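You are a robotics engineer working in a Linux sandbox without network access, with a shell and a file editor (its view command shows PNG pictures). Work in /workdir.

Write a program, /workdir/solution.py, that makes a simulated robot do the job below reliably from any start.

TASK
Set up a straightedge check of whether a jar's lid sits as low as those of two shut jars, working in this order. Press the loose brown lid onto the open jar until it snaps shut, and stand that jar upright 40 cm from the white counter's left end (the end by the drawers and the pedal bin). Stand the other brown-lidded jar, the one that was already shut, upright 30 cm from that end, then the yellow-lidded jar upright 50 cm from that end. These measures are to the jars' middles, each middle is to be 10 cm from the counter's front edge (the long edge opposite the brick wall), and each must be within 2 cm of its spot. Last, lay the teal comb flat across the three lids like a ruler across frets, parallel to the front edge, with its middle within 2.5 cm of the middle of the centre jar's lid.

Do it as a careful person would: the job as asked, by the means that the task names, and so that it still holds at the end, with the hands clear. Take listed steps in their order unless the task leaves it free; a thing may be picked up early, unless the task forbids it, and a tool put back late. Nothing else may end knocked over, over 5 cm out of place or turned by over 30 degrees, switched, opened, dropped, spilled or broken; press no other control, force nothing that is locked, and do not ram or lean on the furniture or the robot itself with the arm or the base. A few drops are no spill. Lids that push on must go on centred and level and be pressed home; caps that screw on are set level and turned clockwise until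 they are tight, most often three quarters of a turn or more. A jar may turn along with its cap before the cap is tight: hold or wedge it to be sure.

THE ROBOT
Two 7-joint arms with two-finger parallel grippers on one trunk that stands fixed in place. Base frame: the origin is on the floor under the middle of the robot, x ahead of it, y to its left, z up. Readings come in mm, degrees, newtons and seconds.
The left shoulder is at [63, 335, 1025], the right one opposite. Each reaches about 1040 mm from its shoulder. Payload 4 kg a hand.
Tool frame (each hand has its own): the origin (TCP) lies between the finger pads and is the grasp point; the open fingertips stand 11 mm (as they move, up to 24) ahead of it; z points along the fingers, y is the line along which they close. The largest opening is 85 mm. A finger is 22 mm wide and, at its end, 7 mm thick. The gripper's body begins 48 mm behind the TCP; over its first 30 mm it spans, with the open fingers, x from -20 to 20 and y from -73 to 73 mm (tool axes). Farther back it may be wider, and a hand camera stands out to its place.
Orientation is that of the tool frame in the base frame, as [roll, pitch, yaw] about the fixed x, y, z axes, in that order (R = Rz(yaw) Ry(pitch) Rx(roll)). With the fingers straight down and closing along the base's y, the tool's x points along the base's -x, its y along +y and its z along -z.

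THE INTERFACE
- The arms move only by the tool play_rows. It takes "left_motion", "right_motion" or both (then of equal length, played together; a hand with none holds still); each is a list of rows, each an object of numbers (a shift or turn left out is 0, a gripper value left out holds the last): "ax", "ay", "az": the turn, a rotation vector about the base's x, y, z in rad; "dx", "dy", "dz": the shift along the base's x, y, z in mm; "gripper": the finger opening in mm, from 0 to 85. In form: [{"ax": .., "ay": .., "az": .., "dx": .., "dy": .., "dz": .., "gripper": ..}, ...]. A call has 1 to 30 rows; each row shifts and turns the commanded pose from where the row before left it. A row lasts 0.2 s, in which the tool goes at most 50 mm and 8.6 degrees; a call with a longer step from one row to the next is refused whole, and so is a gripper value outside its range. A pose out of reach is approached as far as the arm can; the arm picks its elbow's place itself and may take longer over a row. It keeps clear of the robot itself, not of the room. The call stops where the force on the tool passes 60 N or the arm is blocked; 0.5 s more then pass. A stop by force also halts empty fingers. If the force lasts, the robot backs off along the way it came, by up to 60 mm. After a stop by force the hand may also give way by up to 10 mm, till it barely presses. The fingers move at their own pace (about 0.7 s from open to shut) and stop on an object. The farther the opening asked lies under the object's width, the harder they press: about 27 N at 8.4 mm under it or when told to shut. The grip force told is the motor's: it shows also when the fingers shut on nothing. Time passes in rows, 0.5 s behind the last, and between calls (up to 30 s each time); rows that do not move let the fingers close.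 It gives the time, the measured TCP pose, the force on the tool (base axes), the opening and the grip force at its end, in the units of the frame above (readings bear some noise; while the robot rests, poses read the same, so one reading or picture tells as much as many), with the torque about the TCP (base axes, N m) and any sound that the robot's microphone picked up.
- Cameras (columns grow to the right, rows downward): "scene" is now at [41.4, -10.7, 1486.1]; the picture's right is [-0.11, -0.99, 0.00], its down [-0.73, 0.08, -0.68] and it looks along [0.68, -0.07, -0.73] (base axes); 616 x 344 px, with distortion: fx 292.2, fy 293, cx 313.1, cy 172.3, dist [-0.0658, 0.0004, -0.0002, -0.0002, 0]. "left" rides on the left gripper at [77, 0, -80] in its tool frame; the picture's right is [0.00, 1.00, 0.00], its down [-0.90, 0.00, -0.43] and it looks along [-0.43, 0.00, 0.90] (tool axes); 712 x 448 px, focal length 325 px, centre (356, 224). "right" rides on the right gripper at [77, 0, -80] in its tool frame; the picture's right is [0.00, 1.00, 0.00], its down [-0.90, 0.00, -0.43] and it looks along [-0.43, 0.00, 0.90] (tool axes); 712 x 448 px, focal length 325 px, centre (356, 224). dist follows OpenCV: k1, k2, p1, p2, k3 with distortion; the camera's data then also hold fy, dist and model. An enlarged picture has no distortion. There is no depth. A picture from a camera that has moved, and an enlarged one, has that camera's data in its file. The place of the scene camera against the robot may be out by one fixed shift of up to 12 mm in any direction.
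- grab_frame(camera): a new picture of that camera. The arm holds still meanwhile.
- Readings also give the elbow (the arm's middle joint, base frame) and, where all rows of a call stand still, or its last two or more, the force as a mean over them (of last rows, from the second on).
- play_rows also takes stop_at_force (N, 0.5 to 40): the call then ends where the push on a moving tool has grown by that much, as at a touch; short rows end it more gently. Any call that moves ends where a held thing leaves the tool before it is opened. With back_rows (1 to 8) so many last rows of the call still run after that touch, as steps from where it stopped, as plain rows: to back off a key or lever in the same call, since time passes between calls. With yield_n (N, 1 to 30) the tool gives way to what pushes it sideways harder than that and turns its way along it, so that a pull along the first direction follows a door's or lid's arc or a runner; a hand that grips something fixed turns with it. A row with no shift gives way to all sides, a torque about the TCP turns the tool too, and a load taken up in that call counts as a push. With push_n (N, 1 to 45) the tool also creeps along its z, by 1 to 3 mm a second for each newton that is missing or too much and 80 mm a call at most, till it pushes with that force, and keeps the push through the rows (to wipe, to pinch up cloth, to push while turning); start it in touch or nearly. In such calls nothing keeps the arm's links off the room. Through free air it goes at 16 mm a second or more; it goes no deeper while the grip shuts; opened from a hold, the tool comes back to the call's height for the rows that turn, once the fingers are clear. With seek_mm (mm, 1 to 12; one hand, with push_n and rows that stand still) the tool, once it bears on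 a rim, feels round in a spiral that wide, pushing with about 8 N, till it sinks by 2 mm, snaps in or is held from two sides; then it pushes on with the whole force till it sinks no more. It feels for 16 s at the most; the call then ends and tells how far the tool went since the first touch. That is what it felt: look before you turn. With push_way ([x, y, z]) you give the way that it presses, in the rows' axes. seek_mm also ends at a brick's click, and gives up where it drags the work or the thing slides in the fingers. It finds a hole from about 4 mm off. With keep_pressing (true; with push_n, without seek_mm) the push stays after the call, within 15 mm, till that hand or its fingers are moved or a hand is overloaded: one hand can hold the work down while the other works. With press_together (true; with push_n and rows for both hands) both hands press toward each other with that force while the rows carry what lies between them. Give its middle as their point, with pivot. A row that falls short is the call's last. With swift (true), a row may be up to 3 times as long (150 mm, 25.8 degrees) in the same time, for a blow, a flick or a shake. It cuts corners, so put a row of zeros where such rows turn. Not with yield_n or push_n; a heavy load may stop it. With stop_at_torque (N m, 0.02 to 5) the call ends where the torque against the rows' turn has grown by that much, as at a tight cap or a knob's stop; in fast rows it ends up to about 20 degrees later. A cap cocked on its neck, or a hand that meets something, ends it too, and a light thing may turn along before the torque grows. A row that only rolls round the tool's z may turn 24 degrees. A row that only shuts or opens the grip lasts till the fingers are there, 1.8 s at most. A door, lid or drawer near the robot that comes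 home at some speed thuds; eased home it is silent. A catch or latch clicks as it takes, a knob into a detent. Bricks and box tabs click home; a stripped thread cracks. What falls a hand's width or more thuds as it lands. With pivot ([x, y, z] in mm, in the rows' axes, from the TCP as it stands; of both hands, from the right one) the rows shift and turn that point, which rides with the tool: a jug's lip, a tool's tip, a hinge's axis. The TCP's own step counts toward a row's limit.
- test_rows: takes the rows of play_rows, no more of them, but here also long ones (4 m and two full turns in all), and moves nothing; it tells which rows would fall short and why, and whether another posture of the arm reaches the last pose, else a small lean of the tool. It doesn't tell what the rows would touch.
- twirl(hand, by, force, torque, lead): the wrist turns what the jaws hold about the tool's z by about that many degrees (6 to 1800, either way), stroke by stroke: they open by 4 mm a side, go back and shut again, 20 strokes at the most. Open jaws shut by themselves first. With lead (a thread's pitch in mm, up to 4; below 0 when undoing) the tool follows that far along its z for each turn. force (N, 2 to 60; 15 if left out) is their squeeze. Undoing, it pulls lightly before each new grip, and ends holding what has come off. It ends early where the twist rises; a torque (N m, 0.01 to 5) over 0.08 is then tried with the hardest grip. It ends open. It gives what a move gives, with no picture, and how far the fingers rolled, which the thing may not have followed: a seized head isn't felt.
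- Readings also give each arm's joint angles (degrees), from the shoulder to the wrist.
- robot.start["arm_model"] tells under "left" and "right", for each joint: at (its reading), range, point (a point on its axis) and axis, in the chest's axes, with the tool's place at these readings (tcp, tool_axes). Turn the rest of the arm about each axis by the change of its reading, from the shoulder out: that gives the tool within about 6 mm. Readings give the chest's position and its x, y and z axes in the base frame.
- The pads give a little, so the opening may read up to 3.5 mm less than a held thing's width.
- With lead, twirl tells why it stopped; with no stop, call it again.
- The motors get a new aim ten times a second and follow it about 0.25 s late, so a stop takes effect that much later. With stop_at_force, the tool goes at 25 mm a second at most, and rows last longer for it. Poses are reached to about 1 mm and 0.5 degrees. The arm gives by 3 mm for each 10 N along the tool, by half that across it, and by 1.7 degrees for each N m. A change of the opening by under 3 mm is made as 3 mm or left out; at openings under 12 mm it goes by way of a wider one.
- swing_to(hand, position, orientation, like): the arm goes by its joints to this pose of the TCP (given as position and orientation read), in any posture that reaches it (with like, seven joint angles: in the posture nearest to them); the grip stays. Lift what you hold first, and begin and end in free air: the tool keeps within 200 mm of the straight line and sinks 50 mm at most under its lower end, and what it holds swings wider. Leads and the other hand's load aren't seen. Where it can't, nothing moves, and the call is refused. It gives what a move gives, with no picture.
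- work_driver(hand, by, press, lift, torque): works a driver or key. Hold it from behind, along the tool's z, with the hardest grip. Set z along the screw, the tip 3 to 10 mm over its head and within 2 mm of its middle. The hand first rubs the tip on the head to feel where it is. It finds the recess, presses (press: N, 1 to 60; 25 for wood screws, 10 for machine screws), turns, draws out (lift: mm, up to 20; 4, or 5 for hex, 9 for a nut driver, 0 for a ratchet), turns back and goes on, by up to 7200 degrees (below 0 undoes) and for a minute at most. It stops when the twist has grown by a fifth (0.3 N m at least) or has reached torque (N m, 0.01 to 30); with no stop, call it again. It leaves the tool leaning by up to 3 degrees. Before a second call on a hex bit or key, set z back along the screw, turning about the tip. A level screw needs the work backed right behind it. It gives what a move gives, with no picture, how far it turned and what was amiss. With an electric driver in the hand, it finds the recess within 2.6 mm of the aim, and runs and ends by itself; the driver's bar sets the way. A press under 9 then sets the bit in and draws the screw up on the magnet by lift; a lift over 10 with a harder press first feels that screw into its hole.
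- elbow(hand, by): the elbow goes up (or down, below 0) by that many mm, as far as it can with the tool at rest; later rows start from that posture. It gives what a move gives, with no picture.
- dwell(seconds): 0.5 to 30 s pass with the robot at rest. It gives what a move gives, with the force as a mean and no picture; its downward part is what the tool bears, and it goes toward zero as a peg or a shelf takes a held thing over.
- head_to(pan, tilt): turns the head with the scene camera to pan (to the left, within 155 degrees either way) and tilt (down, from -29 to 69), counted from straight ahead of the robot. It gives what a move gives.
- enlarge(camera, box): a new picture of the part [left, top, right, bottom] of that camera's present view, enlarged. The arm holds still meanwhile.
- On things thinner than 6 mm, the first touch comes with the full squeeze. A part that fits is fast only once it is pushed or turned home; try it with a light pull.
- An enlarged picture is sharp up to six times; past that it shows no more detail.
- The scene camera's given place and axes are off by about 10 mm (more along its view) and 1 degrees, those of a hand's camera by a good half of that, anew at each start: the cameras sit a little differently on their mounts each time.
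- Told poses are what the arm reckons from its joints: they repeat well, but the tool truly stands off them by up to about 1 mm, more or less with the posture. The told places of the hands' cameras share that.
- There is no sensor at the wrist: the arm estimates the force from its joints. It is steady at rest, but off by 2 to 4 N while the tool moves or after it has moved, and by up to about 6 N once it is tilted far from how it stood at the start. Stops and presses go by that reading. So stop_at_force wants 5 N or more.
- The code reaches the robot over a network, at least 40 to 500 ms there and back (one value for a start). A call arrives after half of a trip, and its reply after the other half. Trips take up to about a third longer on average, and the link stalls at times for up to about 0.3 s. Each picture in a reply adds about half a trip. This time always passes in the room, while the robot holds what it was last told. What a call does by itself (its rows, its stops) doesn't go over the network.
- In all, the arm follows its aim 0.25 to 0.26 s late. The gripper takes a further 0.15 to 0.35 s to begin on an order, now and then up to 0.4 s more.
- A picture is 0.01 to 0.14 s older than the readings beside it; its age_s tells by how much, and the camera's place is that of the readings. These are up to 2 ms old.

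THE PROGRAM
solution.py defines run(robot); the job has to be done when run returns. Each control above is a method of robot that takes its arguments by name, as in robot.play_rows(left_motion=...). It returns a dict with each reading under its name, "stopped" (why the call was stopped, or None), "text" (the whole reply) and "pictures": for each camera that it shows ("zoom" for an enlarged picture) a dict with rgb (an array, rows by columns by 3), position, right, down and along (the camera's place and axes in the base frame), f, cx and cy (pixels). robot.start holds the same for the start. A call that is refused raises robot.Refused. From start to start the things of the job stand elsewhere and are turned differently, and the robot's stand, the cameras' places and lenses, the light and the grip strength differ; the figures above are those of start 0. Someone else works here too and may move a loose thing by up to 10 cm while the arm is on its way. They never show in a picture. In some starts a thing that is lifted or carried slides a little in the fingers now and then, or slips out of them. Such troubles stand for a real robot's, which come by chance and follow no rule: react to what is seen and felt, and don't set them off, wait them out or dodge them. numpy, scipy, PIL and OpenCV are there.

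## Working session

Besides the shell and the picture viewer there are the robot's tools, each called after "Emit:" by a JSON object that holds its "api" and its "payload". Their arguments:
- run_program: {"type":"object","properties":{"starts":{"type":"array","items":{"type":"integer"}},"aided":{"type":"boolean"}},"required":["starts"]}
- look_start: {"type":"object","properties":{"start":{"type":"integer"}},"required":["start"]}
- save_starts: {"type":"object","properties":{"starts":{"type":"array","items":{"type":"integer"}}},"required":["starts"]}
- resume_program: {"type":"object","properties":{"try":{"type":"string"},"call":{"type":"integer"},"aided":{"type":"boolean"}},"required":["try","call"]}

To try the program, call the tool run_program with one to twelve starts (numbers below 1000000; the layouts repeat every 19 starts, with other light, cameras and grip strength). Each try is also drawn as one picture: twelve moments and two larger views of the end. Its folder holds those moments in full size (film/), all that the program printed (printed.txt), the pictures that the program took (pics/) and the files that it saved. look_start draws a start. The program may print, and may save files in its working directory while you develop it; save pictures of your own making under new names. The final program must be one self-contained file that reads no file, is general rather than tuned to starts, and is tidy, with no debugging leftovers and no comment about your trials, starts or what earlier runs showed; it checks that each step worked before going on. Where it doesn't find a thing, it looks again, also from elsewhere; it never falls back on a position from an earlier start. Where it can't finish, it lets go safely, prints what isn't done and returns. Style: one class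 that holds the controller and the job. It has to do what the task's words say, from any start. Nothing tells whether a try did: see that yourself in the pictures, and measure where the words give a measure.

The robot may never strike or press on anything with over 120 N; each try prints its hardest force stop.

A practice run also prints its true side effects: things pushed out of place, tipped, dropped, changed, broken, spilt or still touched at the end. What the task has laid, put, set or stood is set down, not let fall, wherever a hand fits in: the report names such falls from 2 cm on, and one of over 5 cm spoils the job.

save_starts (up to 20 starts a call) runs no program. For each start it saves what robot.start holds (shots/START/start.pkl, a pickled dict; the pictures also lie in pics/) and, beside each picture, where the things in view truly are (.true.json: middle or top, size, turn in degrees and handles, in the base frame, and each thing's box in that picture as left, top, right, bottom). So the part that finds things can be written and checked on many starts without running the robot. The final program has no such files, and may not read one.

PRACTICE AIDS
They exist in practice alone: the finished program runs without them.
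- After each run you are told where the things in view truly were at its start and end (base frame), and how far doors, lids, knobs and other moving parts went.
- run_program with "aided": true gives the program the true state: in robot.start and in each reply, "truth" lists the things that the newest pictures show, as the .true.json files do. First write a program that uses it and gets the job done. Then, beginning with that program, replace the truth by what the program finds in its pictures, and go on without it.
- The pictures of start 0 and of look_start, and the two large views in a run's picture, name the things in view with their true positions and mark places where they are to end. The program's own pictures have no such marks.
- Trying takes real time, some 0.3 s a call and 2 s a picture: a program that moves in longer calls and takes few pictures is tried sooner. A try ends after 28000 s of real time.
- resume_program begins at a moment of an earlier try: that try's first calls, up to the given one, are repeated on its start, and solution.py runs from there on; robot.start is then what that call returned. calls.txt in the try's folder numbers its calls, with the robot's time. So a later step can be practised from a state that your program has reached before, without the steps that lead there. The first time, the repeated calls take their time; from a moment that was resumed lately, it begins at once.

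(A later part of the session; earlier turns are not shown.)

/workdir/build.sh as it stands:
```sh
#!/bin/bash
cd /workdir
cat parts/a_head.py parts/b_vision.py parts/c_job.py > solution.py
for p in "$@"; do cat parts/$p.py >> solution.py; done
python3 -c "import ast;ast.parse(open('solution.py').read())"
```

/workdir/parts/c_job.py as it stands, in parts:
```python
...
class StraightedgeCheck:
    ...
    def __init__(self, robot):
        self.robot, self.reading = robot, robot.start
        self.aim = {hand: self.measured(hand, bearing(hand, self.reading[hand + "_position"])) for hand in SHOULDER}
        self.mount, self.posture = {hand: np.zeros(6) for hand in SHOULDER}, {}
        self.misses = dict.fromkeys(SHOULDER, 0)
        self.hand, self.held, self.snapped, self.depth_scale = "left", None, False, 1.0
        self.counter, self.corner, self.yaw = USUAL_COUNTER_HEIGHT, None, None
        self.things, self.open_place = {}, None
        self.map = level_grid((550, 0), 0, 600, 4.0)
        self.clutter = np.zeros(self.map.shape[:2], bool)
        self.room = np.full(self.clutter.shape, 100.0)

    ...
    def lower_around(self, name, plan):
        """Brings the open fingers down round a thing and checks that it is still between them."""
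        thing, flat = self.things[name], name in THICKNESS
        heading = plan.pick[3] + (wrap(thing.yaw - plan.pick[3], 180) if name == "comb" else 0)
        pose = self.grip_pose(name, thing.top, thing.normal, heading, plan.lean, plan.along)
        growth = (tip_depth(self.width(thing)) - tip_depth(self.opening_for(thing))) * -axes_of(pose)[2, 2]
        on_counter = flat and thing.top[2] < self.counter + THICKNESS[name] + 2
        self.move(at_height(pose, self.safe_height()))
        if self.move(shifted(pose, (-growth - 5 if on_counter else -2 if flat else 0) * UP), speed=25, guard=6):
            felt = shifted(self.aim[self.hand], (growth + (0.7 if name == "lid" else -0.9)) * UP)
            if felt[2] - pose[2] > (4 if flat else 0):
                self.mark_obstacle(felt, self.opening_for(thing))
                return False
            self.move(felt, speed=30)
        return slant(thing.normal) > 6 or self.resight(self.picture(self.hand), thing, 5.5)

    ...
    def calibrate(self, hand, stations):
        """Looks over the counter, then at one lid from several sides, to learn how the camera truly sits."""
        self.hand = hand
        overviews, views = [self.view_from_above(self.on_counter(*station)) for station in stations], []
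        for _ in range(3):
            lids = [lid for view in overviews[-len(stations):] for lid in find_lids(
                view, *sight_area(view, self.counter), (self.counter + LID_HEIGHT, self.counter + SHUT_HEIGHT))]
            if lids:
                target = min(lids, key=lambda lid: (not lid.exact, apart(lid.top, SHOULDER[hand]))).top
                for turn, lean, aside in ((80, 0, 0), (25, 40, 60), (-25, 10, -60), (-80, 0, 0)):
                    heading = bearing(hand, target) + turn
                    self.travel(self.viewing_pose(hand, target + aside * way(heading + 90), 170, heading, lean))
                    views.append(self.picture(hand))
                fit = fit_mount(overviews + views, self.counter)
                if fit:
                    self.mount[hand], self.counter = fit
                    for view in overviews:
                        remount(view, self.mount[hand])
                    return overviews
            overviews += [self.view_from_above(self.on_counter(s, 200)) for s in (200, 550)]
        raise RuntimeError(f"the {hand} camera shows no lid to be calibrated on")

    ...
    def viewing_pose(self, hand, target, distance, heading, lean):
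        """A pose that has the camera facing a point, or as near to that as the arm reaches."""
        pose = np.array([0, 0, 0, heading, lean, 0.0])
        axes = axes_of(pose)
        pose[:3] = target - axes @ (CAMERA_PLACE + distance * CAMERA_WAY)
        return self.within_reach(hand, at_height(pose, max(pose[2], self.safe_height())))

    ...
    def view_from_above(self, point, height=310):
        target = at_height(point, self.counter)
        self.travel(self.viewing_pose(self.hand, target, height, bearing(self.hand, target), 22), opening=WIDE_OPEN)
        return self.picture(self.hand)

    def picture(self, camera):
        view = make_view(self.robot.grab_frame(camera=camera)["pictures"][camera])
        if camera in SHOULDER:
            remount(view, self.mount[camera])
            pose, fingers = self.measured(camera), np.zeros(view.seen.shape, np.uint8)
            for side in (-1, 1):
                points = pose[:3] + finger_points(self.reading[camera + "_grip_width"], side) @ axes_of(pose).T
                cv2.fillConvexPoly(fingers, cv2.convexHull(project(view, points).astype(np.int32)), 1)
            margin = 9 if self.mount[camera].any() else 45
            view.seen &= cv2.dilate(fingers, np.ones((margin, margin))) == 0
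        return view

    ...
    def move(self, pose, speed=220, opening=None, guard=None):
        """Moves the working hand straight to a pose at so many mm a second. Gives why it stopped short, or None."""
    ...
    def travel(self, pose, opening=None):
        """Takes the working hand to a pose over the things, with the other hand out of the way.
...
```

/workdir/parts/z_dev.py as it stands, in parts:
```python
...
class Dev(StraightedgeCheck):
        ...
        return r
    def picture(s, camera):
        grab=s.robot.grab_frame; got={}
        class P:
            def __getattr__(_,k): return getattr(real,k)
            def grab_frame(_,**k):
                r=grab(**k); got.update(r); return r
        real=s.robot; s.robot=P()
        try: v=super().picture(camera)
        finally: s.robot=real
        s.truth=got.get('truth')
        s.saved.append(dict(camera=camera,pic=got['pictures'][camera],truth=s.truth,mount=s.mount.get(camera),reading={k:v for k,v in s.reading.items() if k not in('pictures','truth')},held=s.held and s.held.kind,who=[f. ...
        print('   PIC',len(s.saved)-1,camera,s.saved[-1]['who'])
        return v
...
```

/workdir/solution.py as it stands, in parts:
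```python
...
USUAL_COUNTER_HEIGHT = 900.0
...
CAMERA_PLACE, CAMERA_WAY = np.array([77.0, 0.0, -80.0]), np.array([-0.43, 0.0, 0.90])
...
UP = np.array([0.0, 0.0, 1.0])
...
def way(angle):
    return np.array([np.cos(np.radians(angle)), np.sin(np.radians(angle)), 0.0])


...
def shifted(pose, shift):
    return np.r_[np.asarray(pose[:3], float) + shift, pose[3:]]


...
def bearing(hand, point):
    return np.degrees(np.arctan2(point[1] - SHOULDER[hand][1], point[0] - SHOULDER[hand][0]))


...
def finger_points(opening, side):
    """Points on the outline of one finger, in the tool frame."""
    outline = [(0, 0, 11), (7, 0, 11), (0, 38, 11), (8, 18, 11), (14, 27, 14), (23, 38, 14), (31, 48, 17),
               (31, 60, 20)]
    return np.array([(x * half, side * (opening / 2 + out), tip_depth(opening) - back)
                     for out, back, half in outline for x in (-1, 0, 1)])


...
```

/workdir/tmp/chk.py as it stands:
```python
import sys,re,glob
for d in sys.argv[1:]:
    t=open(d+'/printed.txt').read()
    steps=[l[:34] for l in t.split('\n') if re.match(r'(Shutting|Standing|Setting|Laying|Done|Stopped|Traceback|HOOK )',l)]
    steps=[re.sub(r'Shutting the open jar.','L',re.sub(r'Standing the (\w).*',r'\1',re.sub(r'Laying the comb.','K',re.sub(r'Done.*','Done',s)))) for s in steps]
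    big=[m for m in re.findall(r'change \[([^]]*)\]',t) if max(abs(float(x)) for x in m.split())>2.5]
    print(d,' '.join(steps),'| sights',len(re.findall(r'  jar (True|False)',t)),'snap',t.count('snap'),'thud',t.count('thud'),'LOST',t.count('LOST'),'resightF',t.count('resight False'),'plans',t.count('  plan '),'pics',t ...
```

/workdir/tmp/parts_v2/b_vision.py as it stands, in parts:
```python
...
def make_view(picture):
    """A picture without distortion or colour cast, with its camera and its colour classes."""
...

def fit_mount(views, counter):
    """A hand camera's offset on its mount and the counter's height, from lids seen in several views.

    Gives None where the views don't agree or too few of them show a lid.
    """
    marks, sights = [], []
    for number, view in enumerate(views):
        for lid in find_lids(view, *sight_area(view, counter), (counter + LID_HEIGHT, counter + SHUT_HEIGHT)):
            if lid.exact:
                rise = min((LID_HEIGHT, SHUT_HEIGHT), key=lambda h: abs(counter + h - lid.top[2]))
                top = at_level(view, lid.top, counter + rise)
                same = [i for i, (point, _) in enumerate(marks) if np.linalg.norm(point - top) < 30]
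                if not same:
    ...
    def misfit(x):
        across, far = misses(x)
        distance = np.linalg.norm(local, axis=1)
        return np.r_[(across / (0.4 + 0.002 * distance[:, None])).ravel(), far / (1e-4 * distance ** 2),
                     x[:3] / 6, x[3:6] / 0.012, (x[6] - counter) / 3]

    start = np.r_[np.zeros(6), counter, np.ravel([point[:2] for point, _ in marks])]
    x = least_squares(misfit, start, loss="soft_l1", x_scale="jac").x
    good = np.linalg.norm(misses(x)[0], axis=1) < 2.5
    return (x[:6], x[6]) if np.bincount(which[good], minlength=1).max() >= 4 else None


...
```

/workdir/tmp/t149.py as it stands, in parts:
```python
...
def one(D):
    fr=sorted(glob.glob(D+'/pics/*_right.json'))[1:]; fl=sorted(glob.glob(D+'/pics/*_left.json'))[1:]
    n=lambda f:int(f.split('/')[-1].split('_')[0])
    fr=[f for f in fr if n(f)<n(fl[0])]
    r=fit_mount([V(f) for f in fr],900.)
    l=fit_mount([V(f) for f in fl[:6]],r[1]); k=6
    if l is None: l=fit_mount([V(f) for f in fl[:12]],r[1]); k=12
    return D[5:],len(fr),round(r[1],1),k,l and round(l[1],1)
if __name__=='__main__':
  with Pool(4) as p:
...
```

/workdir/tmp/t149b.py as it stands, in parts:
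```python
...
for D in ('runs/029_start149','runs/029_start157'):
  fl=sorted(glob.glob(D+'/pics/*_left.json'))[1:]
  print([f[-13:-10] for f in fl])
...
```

View /workdir/tmp/redo.png

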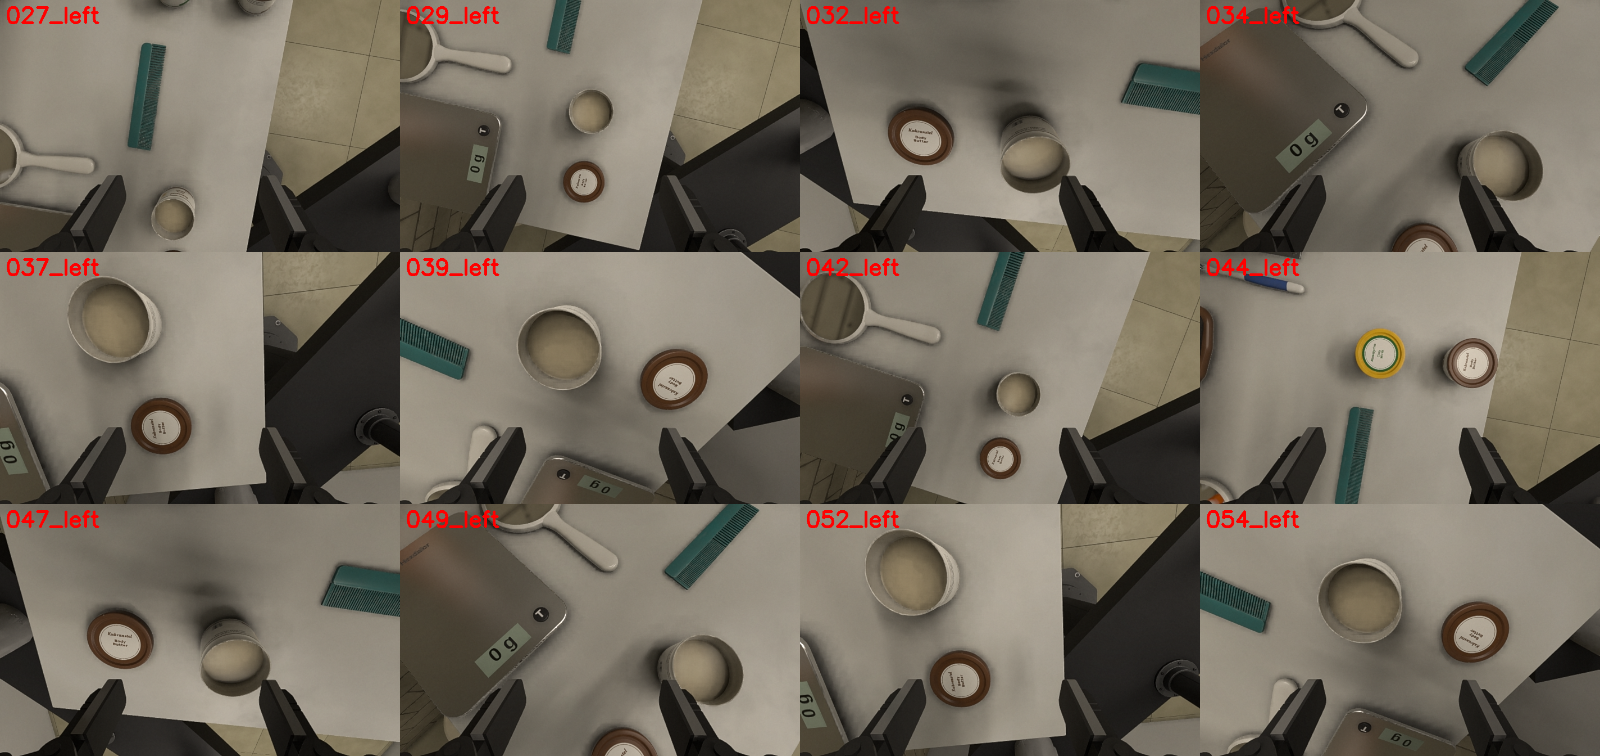

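```bash
cd /workdir && cp -r parts tmp/parts_v4 && python3 - <<'E'
def edit(p,pairs):
    s=open(p).read()
    for a,b in pairs:
        assert s.count(a)==1,(a,s.count(a))
        s=s.replace(a,b)
    open(p,'w').write(s)
edit('parts/b_vision.py',[
('''def fit_mount(views, counter):
    """A hand camera's offset on its mount and the counter's height, from lids seen in several views.

    Gives None where the views don't agree or too few of them show a lid.
''','''def fit_mount(views, counter, doubt):
    """A hand camera's offset on its mount and the counter's height, from lids seen in several views.

    The height is known beforehand to within doubt. Gives None where the views don't agree or too few show a lid.
'''),
('(x[6] - counter) / 3]','(x[6] - counter) / doubt]')])
edit('parts/c_job.py',[
('''        for _ in range(3):
            lids = [lid for view''','''        for distance in (170, 220, 270, 200):
            lids = [lid for view'''),
('''                    heading = bearing(hand, target) + turn
                    self.travel(self.viewing_pose(hand, target + aside * way(heading + 90), 170, heading, lean))
                    views.append(self.picture(hand))
                fit = fit_mount(overviews + views, self.counter)
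                if fit:
                    self.mount[hand], self.counter = fit
''','''                    heading = bearing(hand, target) + turn
                    self.travel(self.viewing_pose(hand, target + aside * way(heading + 90), distance, heading, lean))
                    views.append(self.picture(hand))
                fit = fit_mount(overviews + views, self.counter, self.counter_doubt)
                if fit:
                    (self.mount[hand], self.counter), self.counter_doubt = fit, 0.7
'''),
('''        self.counter, self.corner, self.yaw = USUAL_COUNTER_HEIGHT, None, None
''','''        self.counter, self.counter_doubt, self.corner, self.yaw = USUAL_COUNTER_HEIGHT, 3.0, None, None
'''),
('''        return self.picture(self.hand)

    def picture(self, camera):
''','''        return self.picture(self.hand, margin=9 if self.mount[self.hand].any() else 45)

    def picture(self, camera, margin=9):
        """A new view. In a hand camera's view the fingers and a margin round them count as unseen."""
'''),
('''            margin = 9 if self.mount[camera].any() else 45
''',''),
('''        if self.move(shifted(pose, (-growth - 5 if on_counter else -2 if flat else 0) * UP), speed=25, guard=6):
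''','''        touched = self.move(shifted(pose, (-2 if flat and not on_counter else 0) * UP), speed=25, guard=6)
        if touched or on_counter and self.move(shifted(pose, (-growth - 11) * UP), speed=10, guard=6):
'''),
])
edit('parts/z_dev.py',[('def picture(s, camera):','def picture(s, camera, **k):'),('v=super().picture(camera)','v=super().picture(camera,**k)')])
E
./build.sh && cat > tmp/cal.py <<'E'
import sys,json,cv2,numpy as np,glob,inspect
sys.path.insert(0,'/workdir')
import solution
from solution import *
from multiprocessing import Pool
src=inspect.getsource(fit_mount).replace("    return (x[:6], x[6]) if np.bincount(which[good], minlength=1).max() >= 4 else None","    return x[:6],x[6],np.bincount(which[good], minlength=1).max(),(~good).sum()")
exec(src,solution.__dict__)
def V(f,m):
    d=json.load(open(f)); d['rgb']=cv2.imread(f.replace('.json','.png'))[...,::-1]
    v=make_view(d)
    fingers=np.zeros(v.seen.shape,np.uint8)
    A=np.array([[0,1,0],[-.9,0,-.43],[-.43,0,.9]]).T
    for side in (-1,1):
        loc=(finger_points(85,side)-CAMERA_PLACE)@A
        px=v.centre+v.focal*loc[:,:2]/np.maximum(loc[:,2:],1e-3)
        cv2.fillConvexPoly(fingers,cv2.convexHull(px.astype(np.int32)),1)
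    v.seen&=cv2.dilate(fingers,np.ones((m,m)))==0
    return v
def one(D):
    fr=sorted(glob.glob(D+'/pics/*_right.json'))[1:7]; fl=sorted(glob.glob(D+'/pics/*_left.json'))[1:7]
    out=[D[5:]]
    for m,doubt in ((45,3),(9,.7)):
        M=[45,45,m,m,m,m]
        r=solution.fit_mount([V(f,k) for f,k in zip(fr,M)],900.,3)
        l=solution.fit_mount([V(f,k) for f,k in zip(fl,M)],r[1],doubt)
        out.append('r %.1f n%d b%d  l %.1f n%d b%d |'%(*r[1:],*l[1:]))
    return out
if __name__=='__main__':
  with Pool(4) as p:
    for r in p.map(one,sorted(glob.glob('runs/02[0289]_*'))): print(*r)
E
python3 tmp/cal.py
```

```text
020_start113 r 899.0 n5 b0  l 899.6 n2 b0 | r 899.0 n6 b0  l 899.1 n4 b0 |
020_start114 r 900.4 n5 b0  l 900.7 n5 b0 | r 899.7 n6 b0  l 899.8 n5 b0 |
020_start115 r 899.9 n5 b0  l 899.9 n5 b0 | r 899.9 n5 b0  l 899.9 n5 b0 |
020_start116 r 899.4 n5 b0  l 899.8 n4 b0 | r 899.4 n5 b0  l 899.5 n5 b0 |
020_start117 r 900.2 n5 b0  l 900.1 n4 b0 | r 900.2 n5 b0  l 900.2 n5 b0 |
020_start118 r 899.9 n5 b0  l 899.6 n4 b0 | r 899.9 n5 b0  l 899.8 n5 b0 |
020_start119 r 899.0 n4 b0  l 900.6 n3 b0 | r 899.1 n5 b0  l 899.2 n4 b0 |
020_start120 r 899.5 n5 b0  l 899.2 n5 b0 | r 899.5 n5 b0  l 899.4 n5 b0 |
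020_start121 r 899.7 n5 b0  l 899.9 n5 b0 | r 899.7 n5 b0  l 899.7 n5 b0 |
020_start122 r 899.6 n6 b0  l 900.5 n4 b0 | r 899.6 n6 b0  l 899.6 n5 b0 |
020_start123 r 898.9 n5 b0  l 899.2 n4 b0 | r 898.9 n5 b0  l 899.0 n5 b0 |
020_start124 r 901.0 n4 b0  l 900.6 n4 b0 | r 901.0 n5 b0  l 901.0 n5 b0 |
022_start125 r 899.3 n6 b0  l 899.2 n5 b0 | r 899.3 n6 b0  l 899.3 n5 b0 |
022_start126 r 900.1 n6 b0  l 899.4 n5 b0 | r 900.1 n6 b0  l 900.0 n5 b0 |
022_start127 r 900.0 n4 b0  l 900.3 n5 b0 | r 899.5 n5 b0  l 899.6 n5 b0 |
022_start128 r 899.4 n5 b0  l 900.5 n5 b0 | r 899.4 n5 b0  l 899.6 n5 b0 |
022_start129 r 899.4 n6 b0  l 899.8 n4 b0 | r 899.4 n6 b0  l 899.3 n5 b0 |
022_start130 r 900.4 n4 b0  l 898.9 n4 b0 | r 899.6 n5 b0  l 899.5 n4 b0 |
022_start131 r 899.5 n6 b0  l 900.8 n2 b0 | r 899.5 n6 b0  l 899.5 n4 b0 |
022_start132 r 899.5 n5 b0  l 898.7 n4 b0 | r 899.5 n5 b0  l 899.5 n4 b0 |
022_start133 r 899.3 n5 b0  l 899.7 n5 b0 | r 899.3 n5 b0  l 899.4 n5 b0 |
022_start134 r 899.5 n6 b0  l 900.2 n5 b0 | r 899.5 n6 b0  l 899.6 n5 b0 |
022_start135 r 899.9 n5 b0  l 899.3 n5 b0 | r 899.0 n6 b0  l 899.0 n5 b0 |
022_start136 r 899.0 n6 b0  l 898.6 n4 b0 | r 899.0 n6 b0  l 899.0 n5 b0 |
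028_start137 r 900.1 n5 b0  l 900.0 n4 b0 | r 900.1 n5 b0  l 900.1 n5 b0 |
028_start138 r 900.4 n5 b0  l 899.7 n3 b0 | r 900.4 n5 b0  l 900.4 n4 b0 |
028_start139 r 899.2 n5 b0  l 900.4 n5 b0 | r 899.2 n5 b0  l 899.4 n5 b0 |
028_start140 r 899.2 n5 b0  l 899.7 n5 b0 | r 899.2 n5 b0  l 899.3 n5 b0 |
028_start141 r 900.4 n5 b0  l 899.8 n4 b0 | r 899.5 n6 b0  l 899.5 n5 b0 |
028_start142 r 899.5 n5 b0  l 899.7 n4 b0 | r 899.4 n6 b0  l 899.4 n5 b0 |
028_start143 r 899.3 n5 b0  l 900.6 n4 b0 | r 899.3 n6 b0  l 899.4 n5 b0 |
028_start144 r 899.6 n6 b0  l 900.0 n5 b0 | r 899.6 n6 b0  l 899.7 n5 b0 |
028_start145 r 899.7 n6 b0  l 898.7 n5 b0 | r 899.7 n6 b0  l 899.5 n5 b0 |
028_start146 r 899.7 n5 b0  l 901.4 n4 b0 | r 899.7 n5 b0  l 899.5 n5 b0 |
028_start147 r 899.1 n5 b0  l 898.7 n5 b0 | r 899.1 n5 b0  l 899.1 n5 b0 |
028_start148 r 900.5 n6 b0  l 900.4 n4 b0 | r 900.5 n6 b0  l 900.4 n5 b0 |
029_start149 r 900.6 n6 b0  l 900.5 n2 b0 | r 900.6 n6 b0  l 900.6 n4 b0 |
029_start150 r 899.2 n5 b0  l 900.1 n3 b0 | r 899.2 n5 b0  l 899.3 n4 b0 |
029_start151 r 901.0 n5 b0  l 901.5 n3 b0 | r 900.2 n6 b0  l 900.2 n4 b0 |
029_start152 r 899.8 n5 b0  l 899.2 n5 b0 | r 899.8 n5 b0  l 899.7 n5 b0 |
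029_start153 r 899.4 n6 b0  l 899.4 n5 b0 | r 899.4 n6 b0  l 899.4 n5 b0 |
029_start154 r 898.8 n6 b0  l 900.1 n5 b0 | r 898.8 n6 b0  l 899.0 n5 b0 |
029_start155 r 899.3 n5 b0  l 900.1 n5 b0 | r 899.3 n5 b0  l 899.4 n5 b0 |
029_start156 r 899.5 n5 b0  l 898.7 n4 b0 | r 899.5 n5 b0  l 899.5 n5 b0 |
029_start157 r 899.0 n5 b0  l 897.8 n2 b0 | r 899.0 n5 b0  l 899.0 n4 b0 |
029_start158 r 899.9 n5 b0  l 898.9 n5 b0 | r 899.9 n5 b0  l 899.8 n5 b0 |
029_start159 r 899.8 n5 b0  l 900.6 n4 b0 | r 899.8 n5 b0  l 899.8 n5 b0 |
029_start160 r 899.2 n5 b0  l 900.0 n4 b0 | r 899.2 n5 b0  l 899.2 n4 b0 |
```

```bash
cd /workdir && ./build.sh z_dev
```

```text
(no output)
```

Emit:
{"api": "run_program", "payload": {"starts": [149,157,146,131], "aided": true}}

```text
start 149: the program ran to its end; ended at 257 s after 175 calls; force stops 0; side effects: none; picture: runs/030_start149/film.png
truly, at the start (base frame, mm): body butter jar middle [424.0, 116.0, 925.0], turned 54.0 degrees; counter front strip top [559.0, -21.0, 900.0], turned -45.0 degrees; body butter jar middle [629.0, -191.0, 925.0], turned -45.0 degrees; clay mask jar middle [714.0, -92.0, 925.0], turned -45.0 degrees; comb middle [601.0, 50.0, 902.0], turned -45.0 degrees; lid middle [332.0, 191.0, 905.0], turned -45.0 degrees; kitchen scale tare button middle [491.0, 279.0, 919.0], slid to -0.0 (shut 0.0, open 2.0); kitchen scale middle [513.0, 379.0, 909.0], turned -45.0 degrees; hand mirror middle [636.0, 276.0, 906.0], turned 48.0 degrees; lid middle [629.0, -191.0, 948.0], turned -45.0 degrees; lid middle [714.0, -92.0, 948.0], turned -45.0 degrees; spray bottle trigger middle [638.0, 576.0, 1125.0], turned to -0.0 degrees (shut 0.0, open 20.0)
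truly, at the end (base frame, mm): body butter jar middle [529.0, -37.0, 925.0], turned 55.0 degrees; body butter jar middle [458.0, 33.0, 925.0], turned -45.0 degrees; clay mask jar middle [600.0, -108.0, 925.0], turned -45.0 degrees; comb middle [528.0, -38.0, 955.0], turned -45.0 degrees; lid middle [529.0, -37.0, 948.0], turned -45.0 degrees; kitchen scale middle [513.0, 379.0, 909.0], turned -45.0 degrees; kitchen scale tare button middle [491.0, 279.0, 919.0], slid to -0.0 (shut 0.0, open 2.0); spray bottle trigger middle [638.0, 576.0, 1125.0], turned to -0.0 degrees (shut 0.0, open 20.0); spray bottle middle [668.0, 555.0, 1035.0], turned -35.0 degrees
truly, parts that move: kitchen scale tare button slides from 0 (shut) to 2 (open) mm: -0 at the start, -0 to -0 on the way, -0 at the end; spray bottle trigger turns from 0 (shut) to 20 (open) degrees: -0 at the start, -0 to -0 on the way, -0 at the end; outlet switch turns from -12 (shut) to 12 (open) degrees: -12 at the start, -12 to -12 on the way, -12 at the end; second drawer slides from 0 (shut) to 485 (open) mm: 0 at the start, 0 to 0 on the way, 0 at the end

start 157: the program ran to its end; ended at 230 s after 179 calls; force stops 0; side effects: none; picture: runs/030_start157/film.png
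truly, at the start (base frame, mm): body butter jar middle [403.0, 120.0, 925.0], turned -45.0 degrees; counter front strip top [559.0, -21.0, 900.0], turned -45.0 degrees; body butter jar middle [629.0, -191.0, 925.0], turned -45.0 degrees; clay mask jar middle [714.0, -92.0, 925.0], turned -45.0 degrees; comb middle [616.0, 52.0, 902.0], turned -45.0 degrees; lid middle [332.0, 191.0, 905.0], turned -45.0 degrees; kitchen scale tare button middle [491.0, 279.0, 919.0], slid to -0.0 (shut 0.0, open 2.0); kitchen scale middle [513.0, 379.0, 909.0], turned -45.0 degrees; lid middle [629.0, -191.0, 948.0], turned -45.0 degrees; hand mirror middle [636.0, 276.0, 906.0], turned 48.0 degrees; lid middle [714.0, -92.0, 948.0], turned -45.0 degrees; spray bottle trigger middle [638.0, 576.0, 1125.0], turned to -0.0 degrees (shut 0.0, open 20.0); spray bottle middle [668.0, 555.0, 1035.0], turned -35.0 degrees
truly, at the end (base frame, mm): body butter jar middle [534.0, -31.0, 925.0], turned -47.0 degrees; body butter jar middle [460.0, 36.0, 925.0], turned -45.0 degrees; clay mask jar middle [601.0, -106.0, 925.0], turned -45.0 degrees; comb middle [530.0, -36.0, 955.0], turned -45.0 degrees; lid middle [534.0, -31.0, 948.0], turned -51.0 degrees; kitchen scale middle [513.0, 379.0, 909.0], turned -45.0 degrees; kitchen scale tare button middle [491.0, 279.0, 919.0], slid to -0.0 (shut 0.0, open 2.0); spray bottle trigger middle [638.0, 576.0, 1125.0], turned to -0.0 degrees (shut 0.0, open 20.0); spray bottle middle [668.0, 555.0, 1035.0], turned -35.0 degrees
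truly, parts that move: kitchen scale tare button slides from 0 (shut) to 2 (open) mm: -0 at the start, -0 to -0 on the way, -0 at the end; spray bottle trigger turns from 0 (shut) to 20 (open) degrees: -0 at the start, -0 to -0 on the way, -0 at the end; outlet switch turns from -12 (shut) to 12 (open) degrees: -12 at the start, -12 to -12 on the way, -12 at the end; second drawer slides from 0 (shut) to 485 (open) mm: 0 at the start, 0 to 0 on the way, 0 at the end

start 146: the program ran to its end; ended at 230 s after 149 calls; force stops 0; side effects: none; picture: runs/030_start146/film.png
truly, at the start (base frame, mm): body butter jar middle [531.0, 80.0, 925.0], turned 129.0 degrees; counter front strip top [665.0, -56.0, 900.0], turned -45.0 degrees; body butter jar middle [735.0, -226.0, 925.0], turned -45.0 degrees; clay mask jar middle [820.0, -127.0, 925.0], turned -45.0 degrees; comb middle [707.0, 29.0, 902.0], turned -45.0 degrees; lid middle [438.0, 156.0, 905.0], turned -45.0 degrees; kitchen scale tare button middle [597.0, 243.0, 919.0], slid to -0.0 (shut 0.0, open 2.0); kitchen scale middle [619.0, 343.0, 909.0], turned -45.0 degrees
truly, at the end (base frame, mm): body butter jar middle [636.0, -72.0, 925.0], turned 131.0 degrees; body butter jar middle [566.0, -1.0, 925.0], turned -45.0 degrees; clay mask jar middle [707.0, -143.0, 925.0], turned -45.0 degrees; comb middle [635.0, -73.0, 955.0], turned -45.0 degrees; lid middle [636.0, -72.0, 948.0], turned -45.0 degrees; kitchen scale middle [619.0, 343.0, 909.0], turned -45.0 degrees; kitchen scale tare button middle [597.0, 243.0, 919.0], slid to -0.0 (shut 0.0, open 2.0)
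truly, parts that move: kitchen scale tare button slides from 0 (shut) to 2 (open) mm: -0 at the start, -0 to -0 on the way, -0 at the end; second drawer slides from 0 (shut) to 485 (open) mm: 0 at the start, 0 to 0 on the way, 0 at the end

start 131: the program ran to its end; ended at 241 s after 148 calls; force stops 0; side effects: none; picture: runs/030_start131/film.png
truly, at the start (base frame, mm): body butter jar middle [368.0, 85.0, 925.0], turned -45.0 degrees; counter front strip top [523.0, -57.0, 900.0], turned -45.0 degrees; body butter jar middle [594.0, -226.0, 925.0], turned -45.0 degrees; clay mask jar middle [679.0, -127.0, 925.0], turned -45.0 degrees; comb middle [547.0, 24.0, 902.0], turned -45.0 degrees; lid middle [297.0, 156.0, 905.0], turned -45.0 degrees; kitchen scale tare button middle [455.0, 243.0, 919.0], slid to -0.0 (shut 0.0, open 2.0); lid middle [594.0, -226.0, 948.0], turned -45.0 degrees; kitchen scale middle [477.0, 343.0, 909.0], turned -45.0 degrees; lid middle [679.0, -127.0, 948.0], turned -45.0 degrees; hand mirror middle [601.0, 241.0, 906.0], turned 48.0 degrees
truly, at the end (base frame, mm): body butter jar middle [495.0, -72.0, 925.0], turned -44.0 degrees; body butter jar middle [424.0, -1.0, 925.0], turned -45.0 degrees; clay mask jar middle [565.0, -143.0, 925.0], turned -45.0 degrees; comb middle [495.0, -71.0, 955.0], turned -45.0 degrees; lid middle [495.0, -72.0, 948.0], turned -36.0 degrees; kitchen scale middle [477.0, 343.0, 909.0], turned -45.0 degrees; spray bottle trigger middle [603.0, 541.0, 1125.0], turned to -0.0 degrees (shut 0.0, open 20.0); kitchen scale tare button middle [455.0, 243.0, 919.0], slid to -0.0 (shut 0.0, open 2.0); spray bottle middle [633.0, 520.0, 1035.0], turned -35.0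 degrees
truly, parts that move: kitchen scale tare button slides from 0 (shut) to 2 (open) mm: -0 at the start, -0 to -0 on the way, -0 at the end; spray bottle trigger turns from 0 (shut) to 20 (open) degrees: -0 at the start, -0 to -0 on the way, -0 at the end; outlet switch turns from -12 (shut) to 12 (open) degrees: -12 at the start, -12 to -12 on the way, -12 at the end
```

```bash
cd /workdir && ls runs | tail -5 && python3 tmp/chk.py runs/030_* 2>&1 | tail -80
```

```text
029_start160
030_start131
030_start146
030_start149
030_start157
runs/030_start131 L c b y K Done | sights 1 snap 1 thud 0 LOST 0 resightF 0 plans 5 pics 42 reach 0 None 0 slides []
runs/030_start146 L c b y K Done | sights 1 snap 1 thud 0 LOST 0 resightF 0 plans 5 pics 42 reach 0 None 0 slides []
runs/030_start149 L c b y K K Done | sights 1 snap 1 thud 0 LOST 0 resightF 1 plans 7 pics 49 reach 0 None 0 slides []
runs/030_start157 L c b y K K K Done | sights 1 snap 1 thud 0 LOST 0 resightF 0 plans 7 pics 50 reach 0 None 0 slides []
```

```bash
cd /workdir && cat build.sh && wc -l parts/*.py && diff tmp/parts_v4/c_job.py parts/c_job.py; diff tmp/parts_v4/b_vision.py parts/b_vision.py; diff tmp/parts_v4/a_head.py parts/a_head.py
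```

```text
#!/bin/bash
cd /workdir
cat parts/a_head.py parts/b_vision.py parts/c_job.py > solution.py
for p in "$@"; do cat parts/$p.py >> solution.py; done
python3 -c "import ast;ast.parse(open('solution.py').read())"
  158 parts/a_head.py
  354 parts/b_vision.py
  827 parts/c_job.py
   40 parts/x_hook.py
   34 parts/x_seek.py
   12 parts/x_stuck.py
   18 parts/x_wound.py
   63 parts/z_dev.py
 1506 total
13c13
<         self.counter, self.corner, self.yaw = USUAL_COUNTER_HEIGHT, None, None
---
>         self.counter, self.counter_doubt, self.corner, self.yaw = USUAL_COUNTER_HEIGHT, 3.0, None, None
241c241,242
<         if self.move(shifted(pose, (-growth - 5 if on_counter else -2 if flat else 0) * UP), speed=25, guard=6):
---
>         touched = self.move(shifted(pose, (-2 if flat and not on_counter else 0) * UP), speed=25, guard=6)
>         if touched or on_counter and self.move(shifted(pose, (-growth - 11) * UP), speed=10, guard=6):
531c532
<         for _ in range(3):
---
>         for distance in (170, 220, 270, 200):
538c539
<                     self.travel(self.viewing_pose(hand, target + aside * way(heading + 90), 170, heading, lean))
---
>                     self.travel(self.viewing_pose(hand, target + aside * way(heading + 90), distance, heading, lean))
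540c541
<                 fit = fit_mount(overviews + views, self.counter)
---
>                 fit = fit_mount(overviews + views, self.counter, self.counter_doubt)
542c543
<                     self.mount[hand], self.counter = fit
---
>                     (self.mount[hand], self.counter), self.counter_doubt = fit, 0.7
725c726
<         return self.picture(self.hand)
---
>         return self.picture(self.hand, margin=9 if self.mount[self.hand].any() else 45)
727c728,729
<     def picture(self, camera):
---
>     def picture(self, camera, margin=9):
>         """A new view. In a hand camera's view the fingers and a margin round them count as unseen."""
735d736
<             margin = 9 if self.mount[camera].any() else 45
312c312
< def fit_mount(views, counter):
---
> def fit_mount(views, counter, doubt):
315c315
<     Gives None where the views don't agree or too few of them show a lid.
---
>     The height is known beforehand to within doubt. Gives None where the views don't agree or too few show a lid.
343c343
<                      x[:3] / 6, x[3:6] / 0.012, (x[6] - counter) / 3]
---
>                      x[:3] / 6, x[3:6] / 0.012, (x[6] - counter) / doubt]
```

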